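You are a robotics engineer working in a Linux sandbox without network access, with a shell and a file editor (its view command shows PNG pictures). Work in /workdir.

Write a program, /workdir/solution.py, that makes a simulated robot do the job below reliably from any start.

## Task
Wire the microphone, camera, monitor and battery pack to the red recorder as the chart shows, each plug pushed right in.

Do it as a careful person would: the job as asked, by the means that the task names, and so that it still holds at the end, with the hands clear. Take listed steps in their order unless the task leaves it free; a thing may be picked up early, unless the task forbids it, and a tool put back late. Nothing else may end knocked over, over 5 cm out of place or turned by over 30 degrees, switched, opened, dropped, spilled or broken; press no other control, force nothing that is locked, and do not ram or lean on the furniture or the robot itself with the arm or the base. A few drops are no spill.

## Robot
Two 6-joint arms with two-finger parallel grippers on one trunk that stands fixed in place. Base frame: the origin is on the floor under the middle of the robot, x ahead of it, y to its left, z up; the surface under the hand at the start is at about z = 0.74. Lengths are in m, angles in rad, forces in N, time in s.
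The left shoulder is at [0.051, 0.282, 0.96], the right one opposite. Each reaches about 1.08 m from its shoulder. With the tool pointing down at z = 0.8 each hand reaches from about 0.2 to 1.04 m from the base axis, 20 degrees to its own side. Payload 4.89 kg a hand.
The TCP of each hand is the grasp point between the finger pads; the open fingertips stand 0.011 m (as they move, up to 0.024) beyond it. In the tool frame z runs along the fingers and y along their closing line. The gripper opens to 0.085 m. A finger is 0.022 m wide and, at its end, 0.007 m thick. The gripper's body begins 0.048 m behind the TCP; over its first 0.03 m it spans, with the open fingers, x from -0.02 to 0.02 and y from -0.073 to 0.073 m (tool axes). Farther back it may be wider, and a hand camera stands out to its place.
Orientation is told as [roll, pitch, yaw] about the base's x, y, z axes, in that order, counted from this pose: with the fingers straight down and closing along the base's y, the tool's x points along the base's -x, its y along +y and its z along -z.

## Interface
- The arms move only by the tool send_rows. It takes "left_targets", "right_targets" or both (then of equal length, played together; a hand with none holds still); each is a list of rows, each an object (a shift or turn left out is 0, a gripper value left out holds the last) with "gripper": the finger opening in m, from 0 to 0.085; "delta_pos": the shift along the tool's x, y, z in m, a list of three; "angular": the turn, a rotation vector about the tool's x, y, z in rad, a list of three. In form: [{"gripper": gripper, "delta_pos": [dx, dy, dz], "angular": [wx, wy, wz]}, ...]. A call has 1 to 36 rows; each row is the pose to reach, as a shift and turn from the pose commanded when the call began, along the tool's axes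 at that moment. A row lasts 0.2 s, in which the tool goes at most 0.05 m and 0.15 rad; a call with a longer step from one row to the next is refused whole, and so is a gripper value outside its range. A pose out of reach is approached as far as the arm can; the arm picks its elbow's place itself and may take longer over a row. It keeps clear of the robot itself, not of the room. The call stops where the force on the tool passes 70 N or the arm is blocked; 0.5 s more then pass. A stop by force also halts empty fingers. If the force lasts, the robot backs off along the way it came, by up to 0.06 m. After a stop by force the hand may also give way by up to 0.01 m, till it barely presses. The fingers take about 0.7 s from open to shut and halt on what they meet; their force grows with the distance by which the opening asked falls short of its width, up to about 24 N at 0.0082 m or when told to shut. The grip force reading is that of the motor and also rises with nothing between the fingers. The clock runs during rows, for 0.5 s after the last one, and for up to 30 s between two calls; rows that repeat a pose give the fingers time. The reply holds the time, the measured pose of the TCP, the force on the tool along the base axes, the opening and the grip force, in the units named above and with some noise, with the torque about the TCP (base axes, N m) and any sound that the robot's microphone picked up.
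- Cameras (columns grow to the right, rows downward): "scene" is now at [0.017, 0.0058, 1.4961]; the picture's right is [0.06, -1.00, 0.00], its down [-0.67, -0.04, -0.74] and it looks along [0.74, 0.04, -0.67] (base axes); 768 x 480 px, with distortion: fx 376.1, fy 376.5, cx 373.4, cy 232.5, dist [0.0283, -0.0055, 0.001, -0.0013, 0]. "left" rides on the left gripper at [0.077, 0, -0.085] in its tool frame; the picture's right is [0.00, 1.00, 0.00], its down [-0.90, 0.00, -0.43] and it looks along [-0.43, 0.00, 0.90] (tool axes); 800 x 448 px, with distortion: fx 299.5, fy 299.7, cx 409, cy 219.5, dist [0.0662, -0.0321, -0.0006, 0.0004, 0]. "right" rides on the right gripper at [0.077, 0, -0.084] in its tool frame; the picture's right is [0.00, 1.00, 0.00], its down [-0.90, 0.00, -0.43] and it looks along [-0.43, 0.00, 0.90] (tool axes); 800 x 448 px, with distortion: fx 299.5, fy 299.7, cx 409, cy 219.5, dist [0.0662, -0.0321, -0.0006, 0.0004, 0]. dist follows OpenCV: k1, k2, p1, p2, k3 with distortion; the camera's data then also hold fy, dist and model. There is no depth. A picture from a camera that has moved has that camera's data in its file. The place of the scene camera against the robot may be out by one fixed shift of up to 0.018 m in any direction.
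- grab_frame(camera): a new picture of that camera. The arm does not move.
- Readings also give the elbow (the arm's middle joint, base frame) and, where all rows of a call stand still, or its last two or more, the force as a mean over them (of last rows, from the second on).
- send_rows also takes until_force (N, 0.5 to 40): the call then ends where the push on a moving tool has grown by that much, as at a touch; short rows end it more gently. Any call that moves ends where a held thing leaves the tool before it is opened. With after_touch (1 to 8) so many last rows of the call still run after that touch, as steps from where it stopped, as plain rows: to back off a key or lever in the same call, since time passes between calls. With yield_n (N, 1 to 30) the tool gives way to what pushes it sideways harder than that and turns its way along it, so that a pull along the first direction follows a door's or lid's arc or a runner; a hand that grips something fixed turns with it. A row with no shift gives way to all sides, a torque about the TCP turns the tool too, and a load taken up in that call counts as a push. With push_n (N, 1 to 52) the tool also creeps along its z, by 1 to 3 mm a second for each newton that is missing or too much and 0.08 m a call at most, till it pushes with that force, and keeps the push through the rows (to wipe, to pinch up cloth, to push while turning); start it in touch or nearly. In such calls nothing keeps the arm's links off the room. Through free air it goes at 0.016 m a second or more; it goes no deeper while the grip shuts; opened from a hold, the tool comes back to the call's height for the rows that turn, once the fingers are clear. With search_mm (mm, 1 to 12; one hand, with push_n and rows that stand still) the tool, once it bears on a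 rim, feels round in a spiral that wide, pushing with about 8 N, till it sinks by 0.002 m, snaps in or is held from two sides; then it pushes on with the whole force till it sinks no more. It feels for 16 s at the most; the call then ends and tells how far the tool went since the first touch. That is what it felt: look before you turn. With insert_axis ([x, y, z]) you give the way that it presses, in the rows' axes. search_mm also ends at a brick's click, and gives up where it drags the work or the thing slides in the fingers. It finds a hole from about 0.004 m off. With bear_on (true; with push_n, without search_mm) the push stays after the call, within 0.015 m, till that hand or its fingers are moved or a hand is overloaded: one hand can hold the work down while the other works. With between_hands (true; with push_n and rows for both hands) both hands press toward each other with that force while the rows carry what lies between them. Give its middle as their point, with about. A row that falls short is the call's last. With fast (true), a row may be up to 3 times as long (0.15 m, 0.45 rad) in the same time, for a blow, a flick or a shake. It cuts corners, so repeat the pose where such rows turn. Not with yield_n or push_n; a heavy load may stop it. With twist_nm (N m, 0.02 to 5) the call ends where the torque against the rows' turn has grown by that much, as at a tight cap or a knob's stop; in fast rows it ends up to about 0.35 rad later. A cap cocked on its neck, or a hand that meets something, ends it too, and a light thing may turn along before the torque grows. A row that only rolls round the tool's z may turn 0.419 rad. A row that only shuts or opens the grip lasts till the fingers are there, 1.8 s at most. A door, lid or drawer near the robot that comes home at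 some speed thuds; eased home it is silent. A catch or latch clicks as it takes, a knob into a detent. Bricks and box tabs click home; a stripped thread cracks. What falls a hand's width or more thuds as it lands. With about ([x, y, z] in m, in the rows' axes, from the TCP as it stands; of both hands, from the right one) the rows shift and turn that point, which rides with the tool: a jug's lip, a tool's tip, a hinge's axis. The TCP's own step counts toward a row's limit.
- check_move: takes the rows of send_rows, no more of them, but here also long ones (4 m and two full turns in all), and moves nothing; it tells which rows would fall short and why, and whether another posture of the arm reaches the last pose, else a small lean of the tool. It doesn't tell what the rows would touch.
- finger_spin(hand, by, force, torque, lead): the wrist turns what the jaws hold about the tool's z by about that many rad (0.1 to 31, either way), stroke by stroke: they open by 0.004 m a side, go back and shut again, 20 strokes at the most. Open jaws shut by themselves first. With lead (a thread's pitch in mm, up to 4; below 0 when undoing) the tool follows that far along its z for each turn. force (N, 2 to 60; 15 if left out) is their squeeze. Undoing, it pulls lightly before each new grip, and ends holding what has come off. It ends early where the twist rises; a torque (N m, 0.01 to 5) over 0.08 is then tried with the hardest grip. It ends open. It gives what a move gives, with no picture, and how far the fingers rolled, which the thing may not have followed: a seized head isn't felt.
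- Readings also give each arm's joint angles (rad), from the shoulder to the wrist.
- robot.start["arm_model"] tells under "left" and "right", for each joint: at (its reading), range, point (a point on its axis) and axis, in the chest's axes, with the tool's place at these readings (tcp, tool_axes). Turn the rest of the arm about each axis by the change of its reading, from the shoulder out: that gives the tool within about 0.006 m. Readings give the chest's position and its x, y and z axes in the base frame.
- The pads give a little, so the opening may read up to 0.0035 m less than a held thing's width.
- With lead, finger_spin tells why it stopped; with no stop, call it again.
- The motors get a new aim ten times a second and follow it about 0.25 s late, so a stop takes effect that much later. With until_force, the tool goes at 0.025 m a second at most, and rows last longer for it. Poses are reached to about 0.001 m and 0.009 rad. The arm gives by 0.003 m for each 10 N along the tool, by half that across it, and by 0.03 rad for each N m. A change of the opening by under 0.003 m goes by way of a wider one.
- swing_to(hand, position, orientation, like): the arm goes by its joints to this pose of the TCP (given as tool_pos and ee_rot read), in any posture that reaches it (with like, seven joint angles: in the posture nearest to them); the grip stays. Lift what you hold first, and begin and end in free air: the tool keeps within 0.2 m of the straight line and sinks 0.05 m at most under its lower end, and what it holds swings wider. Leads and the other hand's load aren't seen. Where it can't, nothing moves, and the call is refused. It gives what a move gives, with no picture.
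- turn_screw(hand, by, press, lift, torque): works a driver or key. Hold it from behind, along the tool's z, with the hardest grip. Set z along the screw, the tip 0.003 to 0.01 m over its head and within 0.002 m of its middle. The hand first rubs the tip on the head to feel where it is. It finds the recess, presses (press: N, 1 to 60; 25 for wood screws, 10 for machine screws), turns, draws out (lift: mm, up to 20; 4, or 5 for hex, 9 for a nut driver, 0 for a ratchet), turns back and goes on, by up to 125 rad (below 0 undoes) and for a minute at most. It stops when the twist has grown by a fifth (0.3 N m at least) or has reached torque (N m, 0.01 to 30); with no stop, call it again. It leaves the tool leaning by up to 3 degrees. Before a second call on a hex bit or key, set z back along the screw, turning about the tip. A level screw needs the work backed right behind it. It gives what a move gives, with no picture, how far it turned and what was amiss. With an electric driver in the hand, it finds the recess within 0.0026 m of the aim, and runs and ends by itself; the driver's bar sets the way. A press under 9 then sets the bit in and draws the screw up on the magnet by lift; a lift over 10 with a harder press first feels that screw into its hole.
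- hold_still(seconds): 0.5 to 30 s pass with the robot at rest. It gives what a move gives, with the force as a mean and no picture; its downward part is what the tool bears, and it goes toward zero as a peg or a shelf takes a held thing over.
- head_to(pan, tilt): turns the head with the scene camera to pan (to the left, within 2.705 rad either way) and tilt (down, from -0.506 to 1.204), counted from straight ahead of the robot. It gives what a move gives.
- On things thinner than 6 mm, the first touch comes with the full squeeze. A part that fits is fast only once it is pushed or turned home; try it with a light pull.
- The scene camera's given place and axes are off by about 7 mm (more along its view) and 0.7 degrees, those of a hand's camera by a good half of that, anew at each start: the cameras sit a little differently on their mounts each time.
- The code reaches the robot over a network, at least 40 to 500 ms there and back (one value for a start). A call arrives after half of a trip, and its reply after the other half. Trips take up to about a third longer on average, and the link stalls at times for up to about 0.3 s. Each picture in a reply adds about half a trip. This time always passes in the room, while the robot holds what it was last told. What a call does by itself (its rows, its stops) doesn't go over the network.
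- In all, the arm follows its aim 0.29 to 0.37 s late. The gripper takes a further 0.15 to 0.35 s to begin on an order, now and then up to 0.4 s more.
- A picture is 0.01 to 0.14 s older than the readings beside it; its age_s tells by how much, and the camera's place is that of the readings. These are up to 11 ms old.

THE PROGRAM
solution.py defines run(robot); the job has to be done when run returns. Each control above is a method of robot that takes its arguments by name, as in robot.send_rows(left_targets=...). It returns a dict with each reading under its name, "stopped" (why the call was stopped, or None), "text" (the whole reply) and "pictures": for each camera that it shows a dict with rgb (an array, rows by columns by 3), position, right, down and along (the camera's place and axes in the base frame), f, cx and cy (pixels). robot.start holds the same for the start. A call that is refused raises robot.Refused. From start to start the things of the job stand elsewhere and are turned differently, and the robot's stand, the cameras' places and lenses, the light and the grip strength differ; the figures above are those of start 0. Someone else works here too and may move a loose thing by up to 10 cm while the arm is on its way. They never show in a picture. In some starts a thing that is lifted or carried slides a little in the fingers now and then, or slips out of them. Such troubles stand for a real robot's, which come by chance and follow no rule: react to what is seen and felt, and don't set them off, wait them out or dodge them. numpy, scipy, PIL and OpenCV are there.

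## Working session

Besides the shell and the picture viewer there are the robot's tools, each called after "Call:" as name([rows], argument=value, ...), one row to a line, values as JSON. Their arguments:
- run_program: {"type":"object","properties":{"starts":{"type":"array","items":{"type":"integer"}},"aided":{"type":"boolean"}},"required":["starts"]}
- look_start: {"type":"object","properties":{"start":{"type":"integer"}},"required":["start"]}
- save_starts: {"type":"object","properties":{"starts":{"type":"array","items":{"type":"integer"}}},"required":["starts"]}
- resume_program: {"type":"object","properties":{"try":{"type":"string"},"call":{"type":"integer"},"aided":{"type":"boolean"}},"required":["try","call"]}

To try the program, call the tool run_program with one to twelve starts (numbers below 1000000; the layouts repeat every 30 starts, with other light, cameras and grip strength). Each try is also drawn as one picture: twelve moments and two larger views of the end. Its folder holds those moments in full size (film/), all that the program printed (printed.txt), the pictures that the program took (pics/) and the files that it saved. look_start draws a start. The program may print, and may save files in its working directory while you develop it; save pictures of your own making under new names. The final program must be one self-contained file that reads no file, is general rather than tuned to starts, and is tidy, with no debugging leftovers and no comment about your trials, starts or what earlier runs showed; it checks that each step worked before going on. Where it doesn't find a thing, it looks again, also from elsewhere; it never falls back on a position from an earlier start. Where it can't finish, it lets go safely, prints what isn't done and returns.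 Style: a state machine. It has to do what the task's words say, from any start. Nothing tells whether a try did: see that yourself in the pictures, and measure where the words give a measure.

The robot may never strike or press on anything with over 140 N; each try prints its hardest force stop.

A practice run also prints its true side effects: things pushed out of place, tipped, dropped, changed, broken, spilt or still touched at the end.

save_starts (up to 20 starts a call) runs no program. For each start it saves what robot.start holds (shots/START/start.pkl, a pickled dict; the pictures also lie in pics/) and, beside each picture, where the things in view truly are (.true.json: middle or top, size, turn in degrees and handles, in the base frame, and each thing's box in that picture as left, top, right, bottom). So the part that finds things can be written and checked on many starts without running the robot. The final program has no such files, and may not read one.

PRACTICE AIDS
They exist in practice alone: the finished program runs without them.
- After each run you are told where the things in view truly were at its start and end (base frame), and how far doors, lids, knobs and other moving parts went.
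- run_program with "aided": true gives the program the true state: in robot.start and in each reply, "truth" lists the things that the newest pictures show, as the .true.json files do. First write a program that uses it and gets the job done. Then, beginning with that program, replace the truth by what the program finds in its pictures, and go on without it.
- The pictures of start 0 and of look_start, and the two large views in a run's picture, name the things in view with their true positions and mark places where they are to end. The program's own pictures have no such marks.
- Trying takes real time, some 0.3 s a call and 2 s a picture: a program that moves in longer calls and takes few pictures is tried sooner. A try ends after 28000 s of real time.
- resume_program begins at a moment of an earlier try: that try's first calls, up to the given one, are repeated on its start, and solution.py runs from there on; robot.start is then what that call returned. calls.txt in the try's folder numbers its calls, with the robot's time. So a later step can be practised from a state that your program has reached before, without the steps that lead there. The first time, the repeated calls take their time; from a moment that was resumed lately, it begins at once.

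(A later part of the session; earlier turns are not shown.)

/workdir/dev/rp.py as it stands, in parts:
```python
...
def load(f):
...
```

```bash
cd /workdir; cat dev/x6.py dev/xbase.py dev/lib.py dev/rp.py dev/data.py dev/mkscene.py
```

```text
BOTH={6,9,11,17,19,21,23,24,26}
INSIDE={2:'right',12:'left',13:'right',14:'right',16:'right',25:'right',27:'right',29:'right'}
def reachable(h,tip,R,least=0):
    base=ARM_BASE*mirror(h); d=unit((np.asarray(tip)-base)*[1,1,0])
    Rs=turn(np.cross(d,UP),np.radians(np.arange(least,66,3.)))@R; P=Pose(tip-FINGERTIP*Rs[...,2],Rs)
    return P[np.argmax(np.minimum(Posture(h,P.p,Rs[...,2]).room,0.012))]
def low(P,z):
    return P.shifted(UP*(TABLE+z+0.002+0.011*abs(P.R[2,0])+0.0135*abs(P.R[2,1])-(P.p+FINGERTIP*P.R[:,2])[2]))
LE=np.radians(np.array(list(itertools.product(range(-48,49,6),range(-48,49,6),range(-90,91,15))),float))
def orient(h,tip,R,obstacles,last,z):
    Rs=Rotation.from_rotvec(LE*[1,1,0]).as_matrix()@turn(UP,LE[:,2])@R
    tips=np.tile([*tip,0.],(len(Rs),1)); tips[:,2]=TABLE+z+0.002+0.011*np.abs(Rs[:,2,0])+0.0135*np.abs(Rs[:,2,1])
    P=Pose(tips-FINGERTIP*Rs[...,2],Rs); c,r,rm=arm_balls(h,P,np.delete(hand_balls(0.013),FINGER_BALLS,0)); gap=obstacles.clearance(c,r)
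    cost=3*np.hypot(LE[:,0],LE[:,1])+np.abs(LE[:,2])+0.5*angle_between(Rs,last.R)+np.exp(np.minimum(-(gap-0.008)/0.006,8))+np.exp(np.minimum(-(rm-0.004)/0.002,8))
    k=np.argmin(cost)
    if gap[k]<0.005 or rm[k]<0.003: print('tight',tip,gap[k],rm[k])
    return P[k]
def run(robot):
    A=XA(robot); s=layout_of(robot); t=TRUTH[s]; kind=LEADS['red']
    dev,ch,room,table,chart=true_boxes(t); x0,y0=chart.p[:2]
    obs=lambda k:Obstacles(dev+ch+room+[table],A.other(k))
    A.follow({k:straight_path(A.pose(k),tilted(k,[0.58,0.36,1.03],0,0,0)) for k in HANDS},0.0)
    def reds(n):
        r=A.snap('scene',n); print(n,[(np.round((np.array(x['centre'])-[x0,y0,.74])*1000).tolist()) for x in r['truth'] if x['name']=='red plug'])
    def take(h,pitch=90):
        plug=true_plug(t,'red'+h[0].upper())
        G,g,op=xgrasps(plug,kind,range(60,121,10),range(-20,21,10),range(-30,31,5))
        c,r,rm=arm_balls(h,G,hand_balls(op)); gap=Obstacles(dev+ch+room).clearance(c,r)
        cost=np.abs(g[:,0]-pitch)/20+np.abs(g[:,1])/5+np.abs(g[:,2])/3+100*(rm<0.004)+100*(gap<0.002)+3*np.exp(-gap/0.01)+2*g[:,3]
        k=np.argmin(cost); G=G[k]
        pre=G.shifted(-0.03*G.R[:,2]); A.go(h,pre,hand_balls(op),obs(h),op)
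        A.line_exactly(h,G.shifted(-0.006*G.R[:,2])); A.line(h,G,until_force=4)
        if g[k,2]: A.grip(h,kind.width+0.004); A.line(h,G.shifted(-0.006*UP),until_force=3)
        w=A.grip(h,0); ws=[w]
        for _ in range(2):
            if w<0.0136: break
            A.grip(h,0.0165); A.line(h,A.pose(h).shifted(0.005*G.R[:,2]),until_force=5); w=A.grip(h,0); ws.append(w)
        print(s,h,'grasp',g[k],gap[k].round(3),rm[k].round(3),'w',ws)
        A.line(h,A.pose(h).shifted(0.001*UP))
        return plug.R@turn(LEFT,-np.radians(g[k,0]))@turn(UP,g[k,3]*np.pi)
    tip=lambda h:A.pose(h).p+FINGERTIP*A.pose(h).R[:,2]
    def pull(h,goal,step=0.04):
        p0=A.pose(h); m=int(np.ceil(np.linalg.norm(goal.p-p0.p)/step)); path=straight_path(p0,goal); o=OTHER[h]
        for i in range(1,m+1):
            st=A.line(h,path[int(40*i/m)],pace=0.35)
            print('  ',((tip(h)-[x0,y0,.74])*1000).round(),'F',A.force(h).round(),'o',A.force(o).round(),round(A.opening(h)*1000),round(A.opening(o)*1000),'STOP' if st else '')
            if np.linalg.norm(A.force(h))>32 or A.opening(h)<0.005: return False
        return True
    b='left' if s in BOTH else INSIDE[s]; a=OTHER[b]; sb=SIDE[b]; sa=-sb
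    Rb=take(b)
    if s in BOTH:
        Ra=take(a,110); home=A.pose(b)
        A.line(b,home.shifted([0,y0+sb*0.232-tip(b)[1],0]),until_force=3)
        Rq=lambda d:turn(UP,sa*np.radians(d))@Ra
        for x,y,z,d in ((-0.015,0.25,0,25),(-0.038,0.225,0,70),(-0.040,0.195,0,105),(-0.036,0.16,0,125),(-0.034,0.12,0.01,135),(-0.034,0.07,0.01,135)):
            if not pull(a,orient(a,[x0+x,y0+sa*y],Rq(d),obs(a),A.pose(a),z)): break
        reds('s0')
        A.line(a,orient(a,[x0-0.035,y0+sa*0.2],Rq(40),obs(a),A.pose(a),0.004),pace=0.6); A.grip(a,0.027)
        A.line(a,A.pose(a).shifted(-0.05*A.pose(a).R[:,2])); A.grip(a,0)
    q=np.array(list(itertools.product(np.arange(-0.03,0.13,0.015),np.radians(np.arange(25,61,5)),np.radians(np.arange(-30,31,10)),np.arange(4)*np.pi/2)))
    pt=chart_panel(chart).points(np.column_stack([sb*q[:,0],0.04+0*q[:,0],0*q[:,0]]))
    Z=np.column_stack([np.sin(q[:,1])*np.cos(q[:,2]),np.sin(q[:,1])*np.sin(q[:,2]),-np.cos(q[:,1])])
    Hs=Pose(pt-FINGERTIP*Z,frame(Z,-AHEAD)@turn(UP,q[:,3]))
    c,r,rm=arm_balls(a,Hs,np.delete(hand_balls(0),FINGER_BALLS,0)); gap=obs(a).clearance(c,r)
    k=np.argmin(20*q[:,0]+Z[:,2]+100*(rm<0.018)+3*np.exp(-gap/0.01)+np.abs(Z[:,1]-0.3*sb)); hold=Hs[k]; axis=Z[k]; print('hold',q[k],gap[k].round(3),rm[k].round(3))
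    A.go(a,hold.shifted(-0.04*axis),hand_balls(0),obs(a),0.0)
    A.line(a,hold.shifted(0.012*axis),until_force=6)
    print('press',A.pose(a).p-hold.p,A.force(a)); reds('s1')
    if s in BOTH: A.line(b,home,pace=0.4)
    for x,y,z,d in ((-0.02,0.25,0,15),(-0.05,0.235,0,45),(-0.07,0.20,0.004,70),(-0.11,0.14,0.03,80),(-0.16,0.07,0.07,80),(-0.24,0.01,0.09,80),(-0.32,-0.05,0.10,80),(-0.40,-0.11,0.10,80)):
        P=orient(b,[x0+x,y0+sb*y],turn(UP,sb*np.radians(d))@Rb,obs(b),A.pose(b),z)
        if not pull(b,P,0.06): break
    reds('s2')
    A.line(a,A.pose(a).shifted(-0.06*axis)); A.go(a,tilted(a,[0.58,0.36,1.03],0,0,0),hand_balls(0),obs(a),0.0)
    A.line(b,*[orient(b,[x0+x,y0+sb*y],Rb,obs(b),A.pose(b),z) for x,y,z in ((-0.15,0.15,0.14),(-0.025,0.27,0.05),(-0.025,0.27,0))],pace=0.6); A.grip(b,0.027)
    A.line(b,A.pose(b).shifted(-0.05*A.pose(b).R[:,2])); A.go(b,tilted(b,[0.58,0.36,1.03],0,0,0),hand_balls(0.03),obs(b),0.0)
    reds('s3')
import pickle,time
np.set_printoptions(precision=3,suppress=True,linewidth=160)
def layout_of(robot):
    k=np.r_[robot.start['left_tool_pos'],robot.start['right_tool_pos']]
    return min(TRUTH,key=lambda s:np.linalg.norm(k-TRUTH[s]['key']))
def true_plug(t,name):
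    x,y,z,yaw=t[name]; a=np.array([-np.sin(np.radians(yaw)),np.cos(np.radians(yaw)),0])*(1 if name[-1]=='L' else -1)
    kind=LEADS[name[:-1]]
    return Pose(np.array([x,y,max(z,0.7465)])-a*(kind.tip-RELIEF)/2,frame(a,UP))
def true_boxes(t):
    B=[]
    for n in SOLIDS:
        if n in t: B+=device_boxes(n,on_table(t[n][0],t[n][1],np.radians(t[n][2])))
    c=t['chart']; chart=on_table(c[0],c[1],np.radians(c[2])); O=Pose(np.zeros(3),np.eye(3))
    room=[box(O,(c[0]+0.19,-1,0),(2,1,2)),box(O,(0,-2,0),(2,c[1]-0.57,2)),box(O,(c[0]-0.05,c[1]+0.46,0),(2,2,1.01)),box(O,(c[0]-0.36,c[1]+0.46,0),(2,2,0.78))]
    return B,chart_boxes(chart),room,box(O,(c[0]-0.37,-1,0),(2,2,TABLE)),chart
def xgrasps(plug,kind,pitches,yaws,rolls,flips=(0,1)):
    g=np.array(list(itertools.product(pitches,yaws,rolls,flips)),float); a=np.radians(g)
    R=plug.R@turn(AHEAD,a[:,1])@turn(UP,a[:,2])@turn(LEFT,-a[:,0])@turn(UP,g[:,3]*np.pi)
    op=kind.width+0.014
    F=plug.p+np.outer(0.003*np.cos(a[:,0]),plug.R[:,2]); F[:,2]=TABLE+0.001+0.011*np.abs(R[:,2,0])+(op/2+0.007)*np.abs(R[:,2,1])
    return Pose(F-FINGERTIP*R[...,2],R),g,op
class XA(Arms):
    def snap(s,cam,name):
        r=s.robot.grab_frame(camera=cam); pickle.dump((r,s.reading),open(f'{name}.pkl','wb')); return r
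    def go(s,h,goal,tool,obs,opening=None,tether=None,**kw):
        path=find_route(h,s.pose(h),goal,tool,obs,tether)
        if path is None: print('NO ROUTE',h,goal.p); raise Trouble('no route')
        st=s.follow({h:path},opening,**kw)
        if st: print('STOP',h,st)
    def other(s,h):
        c,r,_=arm_balls(OTHER[h],stack([s.pose(OTHER[h])]),hand_balls(s.opening(OTHER[h]))); return np.column_stack([c[0],r])
import glob
for _f in sorted(glob.glob('/workdir/src/[a-y]*_*.py')): exec(compile(open(_f).read(),_f,'exec'))
import pickle,time
np.set_printoptions(precision=3,suppress=True,linewidth=160)
# after lib.py: replay of saved states
import glob,sys,re; sys.path.insert(0,'/workdir/dev')
from mont import mont
_src=open('/workdir/dev/dbg.py').read(); exec(_src[_src.index('def _plain'):_src.index('class _Robot')])
class _R: pass
def load(f):
    d=pickle.load(open(f,'rb')); b,a=_unplain(d['before']),_unplain(d['after']); V=[]
    for cam,p,rd,tr in d['pics']:
        p=dict(p); p['rgb']=cv2.imdecode(p['rgb'],1); ro=_R(); ro.start=rd; A=Arms(ro); balls=[]
        for h in HANDS:
            c,rad,_=arm_balls(h,stack([A.pose(h)]),hand_balls(A.opening(h)) if h!=cam else np.zeros((0,4))); balls.append(np.column_stack([c[0],rad]))
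        v=View(cam,p,A.pose(cam),A.opening(cam),np.concatenate(balls)); v.truth=tr or []; v.reading=rd
        V.append(v.calibrate(a['mounts'][cam]) if a['mounts'] else v)
    return b,a,V
def bgr(v,g=0.75): return np.ascontiguousarray((255*(v.raw/255.)**g).astype(np.uint8)[...,::-1])
def wire(img,v,plug,kind,col=(0,255,0),k=1,o=(0,0)):
    c=np.array(list(itertools.product((-1,1),repeat=3)))*[THICK/2,kind.width/2,BODY/2]
    q=(v.project(plug.points(c))[0]+0.5-o)*k-0.5
    for i,j in itertools.combinations(range(8),2):
        if bin(i^j).count('1')==1: cv2.line(img,tuple(np.int32(q[i]*16)),tuple(np.int32(q[j]*16)),col,1,cv2.LINE_AA,4)
    t=(v.project(plug.points([(0,0,BODY/2),(0,0,BODY/2+kind.tip)]))[0]+0.5-o)*k-0.5
    cv2.line(img,tuple(np.int32(t[0]*16)),tuple(np.int32(t[1]*16)),col,1,cv2.LINE_AA,4)
def txt(img,s): cv2.putText(img,s,(3,13),0,0.42,(0,0,0),3); cv2.putText(img,s,(3,13),0,0.42,(255,255,255),1); return img
# after lib.py: survey views of a layout
import glob,sys; sys.path.insert(0,'/workdir/dev')
from mont import mont
TRUTH=pickle.load(open('/workdir/data/truth.pkl','rb')); exec(open('/workdir/dev/xbase.py').read())
class _R: pass
def mkview(f,hand):
    r,l=pickle.load(open(f,'rb')); ro=_R(); ro.start=l; A=Arms(ro); balls=[]
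    for h in HANDS:
        c,rad,_=arm_balls(h,stack([A.pose(h)]),hand_balls(A.opening(h)) if h!=hand else np.zeros((0,4))); balls.append(np.column_stack([c[0],rad]))
    return View(hand,r['pictures'][hand],A.pose(hand),A.opening(hand),np.concatenate(balls))
def rawviews(s):
    d=glob.glob(f'/workdir/runs/01[123]_start{s+30}')[0]
    return [mkview(f'{d}/{h[0].upper()}{i}.pkl',h) for h in HANDS for i in range(6)]
def survey(s):
    V=rawviews(s); M,X=pickle.load(open(f'/workdir/data/m{s}.pkl','rb'))
    return [v.calibrate(Mount(*M[v.hand])) for v in V],X
def bgr(v,g=0.75): return np.ascontiguousarray((255*(v.raw/255.)**g).astype(np.uint8)[...,::-1])
def room_of(s):
    c,D=pickle.load(open(f'/workdir/data/room{s}.pkl','rb')); return Room(Pose(*c),{n:Pose(*P) for n,P in D.items()})
# scenes of all layouts from the survey views, cached
exec(open('dev/lib.py').read()); exec(open('dev/data.py').read()); 
_src=open('/workdir/dev/dbg.py').read(); exec(_src[_src.index('def _plain'):_src.index('class _Robot')])
for s in map(int,sys.argv[1:]):
    V,X=survey(s); sc=Scene(room_of(s)); sights=[Sight(v,sc.room) for v in V]
    for colour,places in find_cables(sights,sc.room).items():
        sc.cables[colour]=places[places[:,3]>0.7,:3]; sc.loose[colour]=find_plugs(sights,colour,places,2)
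    ch=sc.room.chart; plane=ch@Pose(np.array([-0.21,-0.12,0.002]),np.eye(3)); tot=0;W=1e-3
    for S in sights:
        v=S.view; shape=(420,124); laid,w=v.on_plane(S.tints['red'],plane,0.001,shape); free,d=lay(S.depth,v.homography(plane,0.001),shape,cv2.INTER_NEAREST)
        w=w*(d<free); tot=tot+laid*w; W=W+w
    pickle.dump((_plain(sc),tot/W),open(f'data/scene{s}.pkl','wb'))
```

View /workdir/start0/pics/000_scene.png

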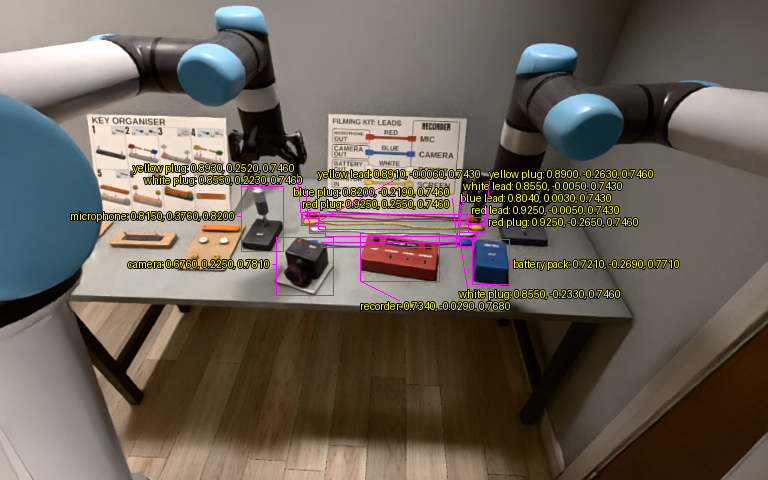

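```bash
cd /workdir; ls runs | tail -30; ls runs/020_start0 | head -80; cat dev/c1.py dev/f1.py dev/pl.py dev/o3.py; ls view | tail -30
```

```text
016_start19
016_start29
016_start6
016_start8
016_start9
017_start11
017_start13
017_start17
017_start19
017_start2
017_start9
018_start17
018_start2
018_start9
019_start11
019_start16
019_start17
019_start2
019_start23
019_start9
020_start0
020_start1
020_start20
020_start22
020_start3
020_start5
021_start3
022_start0
023_start3
024_start0
001_survey.pkl
002_look.pkl
003_choose.pkl
004_approach.pkl
005_aim.pkl
006_look.pkl
007_choose.pkl
008_approach.pkl
009_aim.pkl
010_look.pkl
011_choose.pkl
012_approach.pkl
013_aim.pkl
014_look.pkl
015_choose.pkl
016_approach.pkl
017_aim.pkl
018_look.pkl
019_choose.pkl
020_approach.pkl
021_aim.pkl
022_look.pkl
023_choose.pkl
024_approach.pkl
025_aim.pkl
026_look.pkl
027_choose.pkl
028_approach.pkl
029_look.pkl
030_choose.pkl
031_approach.pkl
032_aim.pkl
033_look.pkl
034_choose.pkl
035_approach.pkl
036_look.pkl
037_choose.pkl
038_approach.pkl
039_aim.pkl
040_look.pkl
041_choose.pkl
042_approach.pkl
043_aim.pkl
044_look.pkl
045_choose.pkl
calls.txt
film
film.png
log.txt
pics
printed.txt
solution.py
exec(open('dev/lib.py').read()); exec(open('dev/rp.py').read())
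res=[]
for r in sys.argv[1:]:
  F=sorted(glob.glob(f'runs/020_start{r}/*look.pkl'))
  for f in F[2::3][:6]+F[-1:]:
    b,a,V=load(f); sc=a['scene']; T=[t for v in V for t in v.truth]; S=[Sight(v,sc.room) for v in V[:6]]
    for i,s in enumerate(SOCKETS):
        P=sc.room.seated(s); c=[t for t in T if t['name']==s.colour+' plug' and np.hypot(*(t['centre']-P.p)[:2])<0.012 and t['centre'][2]>P.p[2]-0.01]
        tr=1000*(c[0]['centre'][2]-P.p[2]+(LEADS[s.colour].tip-RELIEF)/2) if c else None
        sp=np.radians((0,) if LEADS[s.colour].flat else (0,30,60)); z,w=combinations(np.arange(0,0.009,0.002),sp)
        st=Pose(P.p+np.outer(z,UP),P.R@turn(UP,w))
        def score(Q,size): 
            tip=Q.p+0.02*Q.R[...,2]-P.p
            return outline_fit(S,s.colour,Q,0.0012+0.002*size)[0]-(np.hypot(tip[:,0],tip[:,1])/0.01)**2-0.5*(1+Q.R[:,2,2])*10*0.3
        Q=improve(score,st,(0.001,0.001,0.002,0.06,0.06,0.1),(0.6,0.4,0.3,0.2)); (fit,),(n,)=outline_fit(S,s.colour,stack([Q]),0.0018)
        res.append((i,tr,fit,n,1000*(Q.p[2]-P.p[2])))
pickle.dump(res,open(f'/tmp/c1_{sys.argv[1]}.pkl','wb'))
exec(open('dev/lib.py').read()); exec(open('dev/rp.py').read())
for s in range(30):
    sc,prof=pickle.load(open(f'data/scene{s}.pkl','rb')); sc=_unplain(sc); ch=sc.room.chart; o=[]
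    for p in sorted(sc.loose['red'],key=lambda p:-p.p[1]):
        q=ch.inverse()@p; r=q.p-0.025*q.R[:,2]; o.append(f'({1000*q.p[0]:5.0f},{1000*r[1]:4.0f},{np.degrees(np.arcsin(q.R[1,2])):3.0f})')
    pr=prof.max(0).reshape(-1,14).mean(1); line=''.join('#' if x>0.8 else '+' if x>0.45 else '.' for x in pr)
    c=ch.local(sc.cables['red']); l2=''.join('#' if (abs(c[:,0]-u)<0.007).any() else '.' for u in np.arange(-0.203,0.21,0.014))
    u=[]
    for col in ('blue','white'):
      if len(sc.loose[col])==2:
        a,b=sc.loose[col]; L=a.p+np.linspace(0,1,100)[:,None]*(b.p-a.p); far=cKDTree(sc.cables[col]).query(L)[0]
        for n,P in sc.room.devices.items():
            u0,u1,v0,v1,_=SOLIDS[n][0]; q=P.local(L); dep=np.minimum(u1-abs(q[:,0]),v1-abs(q[:,1]))
            if dep.max()>-0.003: u.append(f'{col} {n} d{1000*dep.max():.0f} far{1000*far[dep>-0.02].max():.0f}')
    print(f'{s:2d}',*o,line,l2,[len(sc.loose[c]) for c in LEADS if len(sc.loose[c])!=2] or '',*u)
exec(open('dev/lib.py').read()); exec(open('dev/data.py').read())
def other(h):
    c,r,_=arm_balls(OTHER[h],stack([tilted(OTHER[h],[0.58,0.36,1.03],0,0,0)]),hand_balls(0)); return np.column_stack([c[0],r])
for s in map(int,sys.argv[1:]):
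    sc=Scene(room_of(s)); line=f'{s:2d} '; t0=time.process_time()
    for col in LEADS: sc.loose[col]=[true_plug(TRUTH[s],col+e) for e in 'LR' if col+e in TRUTH[s]]
    for col in LEADS:
        for sock in WIRING[col]:
            dev=sc.room.mouth(WIRING[col][1]).p
            L=sorted(sc.loose[col],key=lambda p:np.linalg.norm(p.p-dev)); plug=L[-1] if sock.device=='recorder' else L[0]
            M=[m for h in HANDS for m in sc.plan_wiring(h,plug,sock)]; m=min(M,key=lambda m:m.cost,default=None)
            if m and m.cost<25:
                z=(sc.room.seated(sock)@Pose(np.zeros(3),turn(UP,m.spin))@m.grasp.held.inverse()).R[:,2]
                line+=f'|{m.hand[0]} {m.grasp.cost:.0f}+{m.cost-m.grasp.cost:.0f} p{np.degrees(np.arccos(m.grasp.held.R[2,2])):.0f} a{np.degrees(yaw_of(-z)):4.0f} '
            else:
                M=[m for h in HANDS for m in sc.plan_shift(h,plug,col)]; m2=min(M,key=lambda m:m.cost,default=None)
                line+=f'|[{m.grasp.cost:.0f}+{m.cost-m.grasp.cost:.0f}]' if m else '|[-]'
                line+=f' S{m2.hand[0]} {m2.cost:.0f} r{np.degrees(m2.grasp.roll):.0f} {(m2.spot.p-plug.p)[:2].round(2)}' if m2 else ' NONE'
            sc.plugged.add(sock); sc.loose[col]=[p for p in L if p is not plug]
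    print(line,f'{time.process_time()-t0:.1f}s',flush=True)
exec(open('dev/lib.py').read()); exec(open('dev/data.py').read())
def ortho(V,room,pitch=0.0012):
    x0,y0=room.chart.p[:2]; plane=Pose(np.array([x0+0.12,y0+0.45,TABLE+0.003]),np.column_stack([-LEFT,-AHEAD,UP])); shape=(int(0.9/pitch)//1,int(0.42/pitch)); tot=0;W=1e-9
    for v in V:
        S=Sight(v,room); laid,w=v.on_plane(v.rgb,plane,pitch,shape); free,d=lay(S.depth,v.homography(plane,pitch),shape,cv2.INTER_NEAREST)
        w=(w*np.where(d<free,1,0.01))**2; tot=tot+laid*w[...,None]; W=W+w
    return np.ascontiguousarray(np.uint8(255*np.clip(tot/W[...,None]/255,0,1)**0.75)[...,::-1])
if __name__=='__main__':
  ims=[]
  for s in map(int,sys.argv[1:]):
    V,X=survey(s); im=ortho(V,room_of(s)); cv2.putText(im,str(s),(5,20),0,0.7,(0,255,0),2); ims.append(im)
  mont(ims,2,'view/a.png')
a.png
b.png
m0.png
m1.png
m2.png
```

View /workdir/runs/020_start0/film.png

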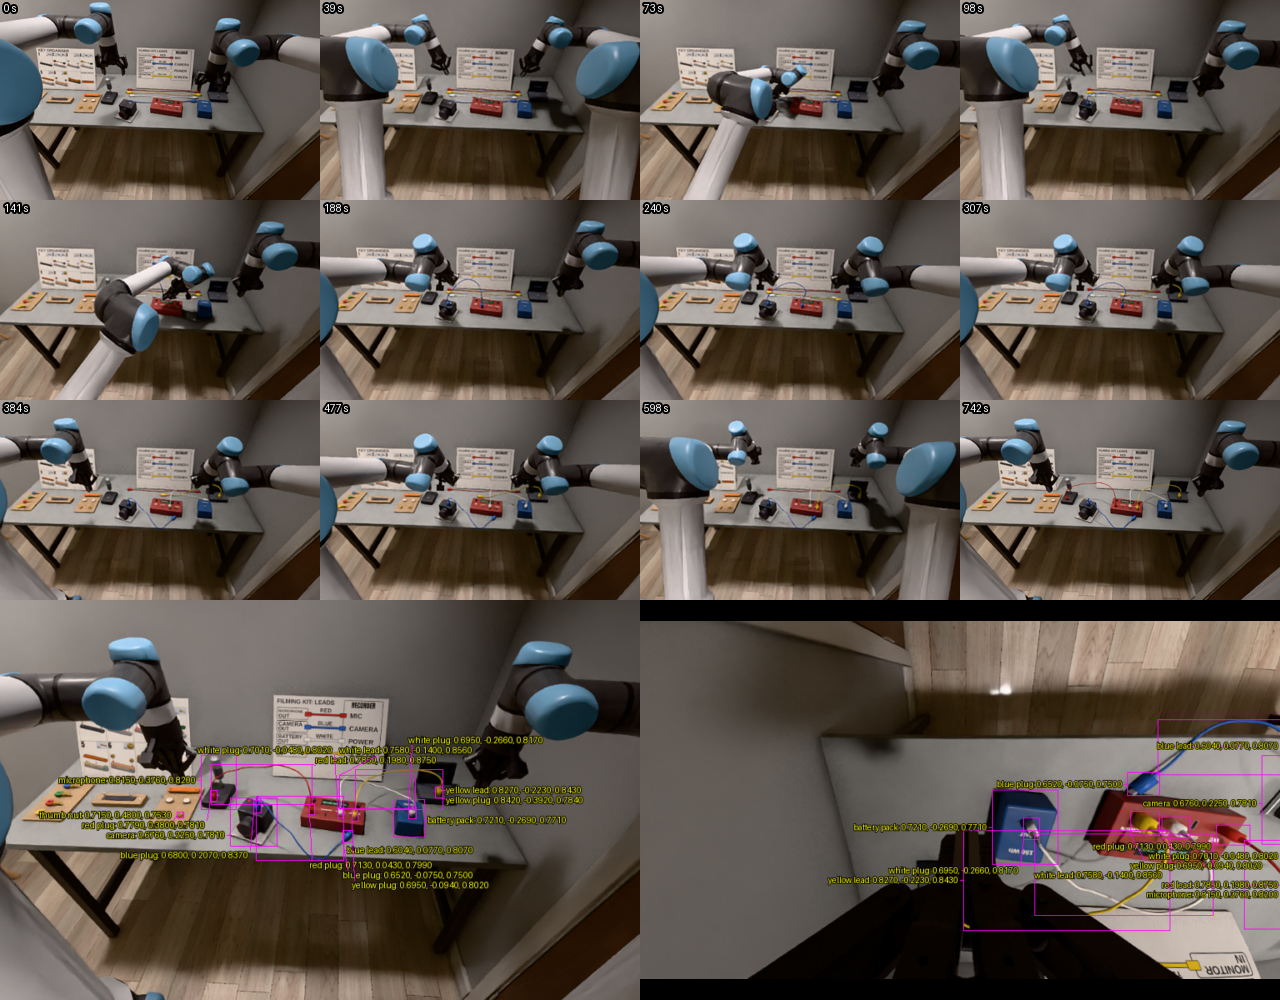

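```bash
cd /workdir; python3 dev/f1.py; sed -n 1,90p runs/020_start0/log.txt | cut -c1-220
```

```text
 0 ( -256, -24, -0) (  259,  -9,  3) ############################## ##############################  blue recorder d-1 far11
 1 ( -279, -26,  1) (  237, -22,  2) ############################## ############################## 
 2 ( -255,  -5,  2) (  256,  44,  7) ####..#+...................... ##............................ 
 3 ( -341,   9,  9) (  171, -38, -4) #############################. #############################. 
 4 ( -259,   5, 13) (  258, -20,  0) ############################## ############################## 
 5 ( -261, -12,  0) (  255, -12,  2) ############################## ############################## 
 6 ( -260,   7, -4) (  253,   8,  2) .....###########.............. ####...#.#.####............###  blue recorder d34 far108
 7 ( -326, -64, -0) (  187, -48,  4) ############################## ############################## 
 8 ( -211, -46,  7) (  303, -89, -3) ###############+....########## ###############.....##########  blue recorder d4 far22 blue battery d20 far67
 9 ( -256,   8, -3) (  259,  35,  7) .............................. ##..........................## 
10 ( -250, -26,  0) (  266, -21,  3) ############################## ############################## 
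11 ( -258,   7, -2) (  257,  30,  8) .............................. ###.......................#### 
12 ( -359,  41, 11) (  147, -36, -7) ....#######################... .....######################... 
13 ( -258,  -6,  0) (  255,  10,  3) ####################.......... ###################........### 
14 ( -256, -13, -0) (  258,  10, -4) ######################........ #####################......### 
15 ( -256,   3,  4) (  257, -15, -1) ############################## ############################## 
16 ( -250,  -8, -2) (  261,  30,  8) ###############+.............. ##############..............## 
17 ( -266,  17,  3) (  251,  23,  3) .............................. ##.........................### 
18 ( -244, -35, -3) (  271,  -3,  6) ############################## ############################## 
19 ( -257,  16,  3) (  259,   7, -2) ............###............... ##....................##....## 
20 ( -249, -28, -2) (  266, -11,  4) ############################## ############################## 
21 ( -256,   9, -0) (  260,  24,  4) .............................. ##..........................## 
22 ( -325,  -6,  3) (  190, -21, -1) ############################## ############################## 
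23 ( -255,  19,  1) (  255,  -4, -2) ....#############..........+## ###..#........#............###  blue recorder d8 far22
24 ( -255,  20,  9) (  256, -11,  6) ...........#####+........+#### ##.......................##### 
25 ( -193, -37, -0) (  312,  21, -3) ##########################.... #########################...## 
26 ( -262,   4, -0) (  252,   8, 13) ..###############...........+# ##########..#.#............### 
27 ( -262, -10, -2) (  253,  16,  4) ################.............. ################...........### 
28 ( -280, -16,  2) (  235, -23, -0) ############################## ##############################  blue recorder d3 far49
29 ( -208, -28, -7) (  300,  41, 11) ###################........... ###################..........#  blue recorder d44 far93
== survey (call 0)
1 t2 l n4 [] p[ 680.1  279.4 1020.1] F[-0.2 -0.4  0.3] w0.0000   
4 t6 l n12 [] p[ 779.5  201.6 1000.7] F[0.3 0.2 0.2] w0.0000   
7 t9 l n12 [] p[800.4 139.4 999.9] F[-0.3 -0.1  1.1] w0.0000   
10 t12 l n9 [] p[868.9 239.9 999.7] F[0.5 0.1 0.4] w0.0000   
13 t15 l n8 [] p[821.1 319.2 999. ] F[-0.1  0.6  0. ] w0.0000   
16 t19 l n10 [] p[ 659.5  320.2 1000.9] F[ 0.  -0.6 -0.8] w0.0000   
   survey took 129s cpu 19s
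== look (call 18)
19 t39 l n8 [] p[ 762.5  215.1 1010.3] F[-1.  -0.2 -0.2] w0.0000   
22 t44 l n17 [] p[ 882.3  295.2 1009.6] F[-0.9 -0.5  0.2] w0.0000   
25 t48 l n12 [] p[ 640.4  165.8 1020.1] F[-0.6 -1.   0.1] w0.0000   
   blue 1661 [([819.8, -220.7, 746.7], 1, 0, [0.2, 1.7, -0.7]), ([788.7, 223.8, 746.5], 0, 0, [0.3, 1.2, -0.5])]
   yellow 2289 [([890.5, -265.2, 746.5], 0, 0, [-0.5, 2.2, -0.5]), ([892.9, 250.8, 746.5], 0, 0, [0.1, 1.2, -0.5])]
   white 1435 [([855.4, -234.5, 746.6], 0, 0, [-0.4, 1.5, -0.6]), ([855.1, 221.4, 747.0], -1, 0, [-0.1, 1.6, -1.0])]
   red 1983 [([924.8, -264.7, 746.8], 1, 0, [0.2, -0.3, -0.8]), ([924.7, 251.4, 746.5], 0, 0, [0.3, 3.6, -0.5])]
   look took 91s cpu 11s
== choose (call 27)
   plan left blue blue plug in camera OUT cost 0.6/10.0 pitch 45 roll 0 plug [788.7 223.8 746.5] [-0.07  1.    0.  ] w 0.021
   choose took 1s cpu 0s
== approach (call 27)
28 t62 r n6 [] p[ 577.9 -360.6 1033.4] F[-0.3  0.6  0.1] w0.0000   
29 t67 l n16 [] p[791.  183.8 791.5] F[0.  0.1 0. ] w0.0329   
   approach took 34s cpu 2s
== take (call 30)
31 t68 l n2 [] p[790.3 197.1 779. ] F[-0.5  0.6  0. ] w0.0329   
32 t70 l n2 [('until_force', 5)] p[790.3 211.3 765. ] F[-0.6 -0.4 -1.1] w0.0329   
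33 t72 l n1 [] p[790.3 211.2 765. ] F[-0.5  0.4 -0.2] w0.0213   
34 t73 l n2 [] p[790.9 210.1 795. ] F[-0.5 -5.1 -1.3] w0.0213   
   take took 11s cpu 0s
== aim (call 34)
35 t78 l n14 [] p[686.3 225.8 918. ] F[-1.  -0.7  0.3] w0.0209   
   device camera 1 0.58
   inhand err [ 0.8  0.3 -0.1] mouth moved [-0.1  1.5  0. ]
   aim took 27s cpu 2s
== insert (call 36)
37 t80 l n2 [] p[686.3 226.  870.4] F[0.6 0.4 0.1] w0.0209   
38 t81 l n2 [] p[686.3 225.9 863.5] F[0.4 0.1 0.8] w0.0209   
39 t82 l n2 [] p[686.1 226.5 862.6] F[ 0.2  0.1 -0.8] w0.0209   
40 t87 l n5 [('push_n', 15), ('search_mm', 4)] p[687.3 227.5 848.6] F[-0.1 -1.1  1.6] w0.0209 snap stopped in row 5 (left hand): it sank and bears again, or is held from two sides; the commanded pose is now the measured 
41 t88 l n5 [('until_force', 4)] p[687.3 227.4 848.7] F[-0.2 -0.2 -0.7] w0.0209  stopped in row 4 (left hand): the force on the tool changed by as much as was asked; the commanded pose now lies on the row's line, as far 
42 t89 l n3 [('until_force', 10)] p[687.4 227.5 848.6] F[-2.1  0.2  8. ] w0.0209   
   insert took 23s cpu 0s
== let_go (call 42)
43 t91 l n1 [] p[687.4 227.5 848.6] F[0.6 0.2 0.6] w0.0332   
44 t93 l n3 [] p[696.4 257.4 872.2] F[0.3 0.  0.7] w0.0332   
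45 t98 l n19 [] p[ 764.  212. 1010.] F[-1.2 -0.4  0.1] w0.0326   
   let_go took 14s cpu 1s
== look (call 45)
46 t100 l n7 [] p[ 760.4  216.8 1010.2] F[ 0.1  0.1 -0.2] w0.0002   
49 t105 l n17 [] p[ 882.6  294.6 1011.3] F[-0.1  0.2  0.4] w0.0002   
52 t109 l n12 [] p[ 639.8  164.2 1018.5] F[0.  0.  0.4] w0.0002   
   blue 1492 [([813.1, -106.0, 752.8], -28, 0, [-0.1, 2.0, 0.2])]
   yellow 2392 [([893.0, 250.8, 746.5], 0, 0, [-0.0, 1.2, -0.5]), ([890.4, -265.3, 746.5], 0, 0, [-0.4, 2.3, -0.5])]
   white 1295 [([855.3, -234.0, 747.1], -1, 0, [-0.3, 1.0, -1.1]), ([855.4, 221.0, 747.7], -4, 0, [-0.4, 2.0, -1.7])]
   red 2086 [([925.2, 251.6, 746.5], 0, 0, [-0.2, 3.4, -0.5]), ([924.7, -265.2, 746.4], 0, 0, [0.3, 0.2, -0.4])]
   look took 68s cpu 12s
== choose (call 54)
   plan left blue blue plug in recorder CAMERA cost 4.5/6.3 pitch 45 roll -7 plug [ 813.1 -106.   752.8] [ 0.34 -0.82 -0.47] w 0.021
   choose took 0s cpu 0s
== approach (call 54)
55 t124 r n6 [] p[ 581.3 -362.2 1028.3] F[ 0.5  0.1 -0.5] w0.0000   
56 t129 l n19 [] p[820.5 -88.8 809.2] F[ 1.5 -0.2  0.2] w0.0327   
   approach took 29s cpu 2s
== take (call 57)
58 t131 l n2 [] p[819.9 -93.6 794.7] F[ 0.6 -0.3 -0.9] w0.0327   
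59 t133 l n2 [('until_force', 5)] p[818.  -99.2 775. ] F[-0.5  0.9 -0.8] w0.0327   
60 t134 l n1 [] p[818.1 -99.2 775.3] F[ 0.5 -0.5  0.8] w0.0211   
61 t136 l n2 [] p[818.2 -98.3 805.4] F[ 0.4  0.2 -0.2] w0.0211   
   take took 11s cpu 0s
== aim (call 61)
62 t141 l n14 [] p[705.9 -22.2 886. ] F[0.1 0.4 0.5] w0.0211   
   device recorder 1 0.34
   inhand err [1.  0.2 0.4] mouth moved [0.6 1.1 0. ]
   aim took 25s cpu 3s
== insert (call 63)
64 t143 l n2 [] p[704.5 -20.  838.1] F[ 0.9 -0.1 -0.3] w0.0211   
65 t145 l n2 [] p[705.2 -19.5 830.3] F[0.6 1.2 0.8] w0.0211   
66 t153 l n5 [('push_n', 15), ('search_mm', 4)] p[706.6 -17.1 820. ] F[ 0.1 -0.5  1. ] w0.0211  stopped in row 5 (left hand): it sank and bears again, or is held from two sides; the commanded pose is now the measured one
67 t154 l n5 [('until_force', 4)] p[706.5 -16.8 820.2] F[-0.2 -0.4 -0.9] w0.0211  stopped in row 3 (left hand): the force on the tool changed by as much as was asked; the commanded pose now lies on the row's line, as far
68 t156 l n3 [('until_force', 10)] p[706.4 -17.3 820. ] F[-0.3  0.4  7.2] w0.0211   
   insert took 41s cpu 0s
== let_go (call 68)
69 t157 l n1 [] p[706.4 -17.3 820. ] F[-0.5 -0.4 -0.1] w0.0333   
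70 t159 l n3 [] p[702.5 -45.  843.7] F[-0.2 -0.6  0.1] w0.0333   
71 t164 l n15 [] p[ 761.6  213.2 1010.5] F[ 0.  -0.5  0.8] w0.0333   
   let_go took 12s cpu 1s
== look (call 71)
72 t166 l n7 [] p[ 761.5  215.2 1009.6] F[0.1 0.3 0.4] w0.0003   
75 t171 l n17 [] p[ 881.8  294.8 1011.3] F[-0.3 -0.1 -0.6] w0.0003   
```

```bash
cd /workdir; python3 dev/o3.py 6 8 29 23 3 26; cat runs/020_start*/log.txt | grep -oE "w0\.[0-9]{4} [a-z][a-z, ;]*" | cut -d' ' -f2- | sed 's/stopped.*//' | sort | uniq -c; python3 - <<'E'
import pickle,glob
r,l=pickle.load(open(glob.glob('/workdir/runs/011_start3*/L0.pkl')[0],'rb')); print([k for k in r]); print(r['text'][:400])
E
```

```text
      4 pop  
      1 pop, snap 
     41 snap 
      1 thud 
['stopped', 'text', 'taken', 'truth', 'pictures']
taken
```

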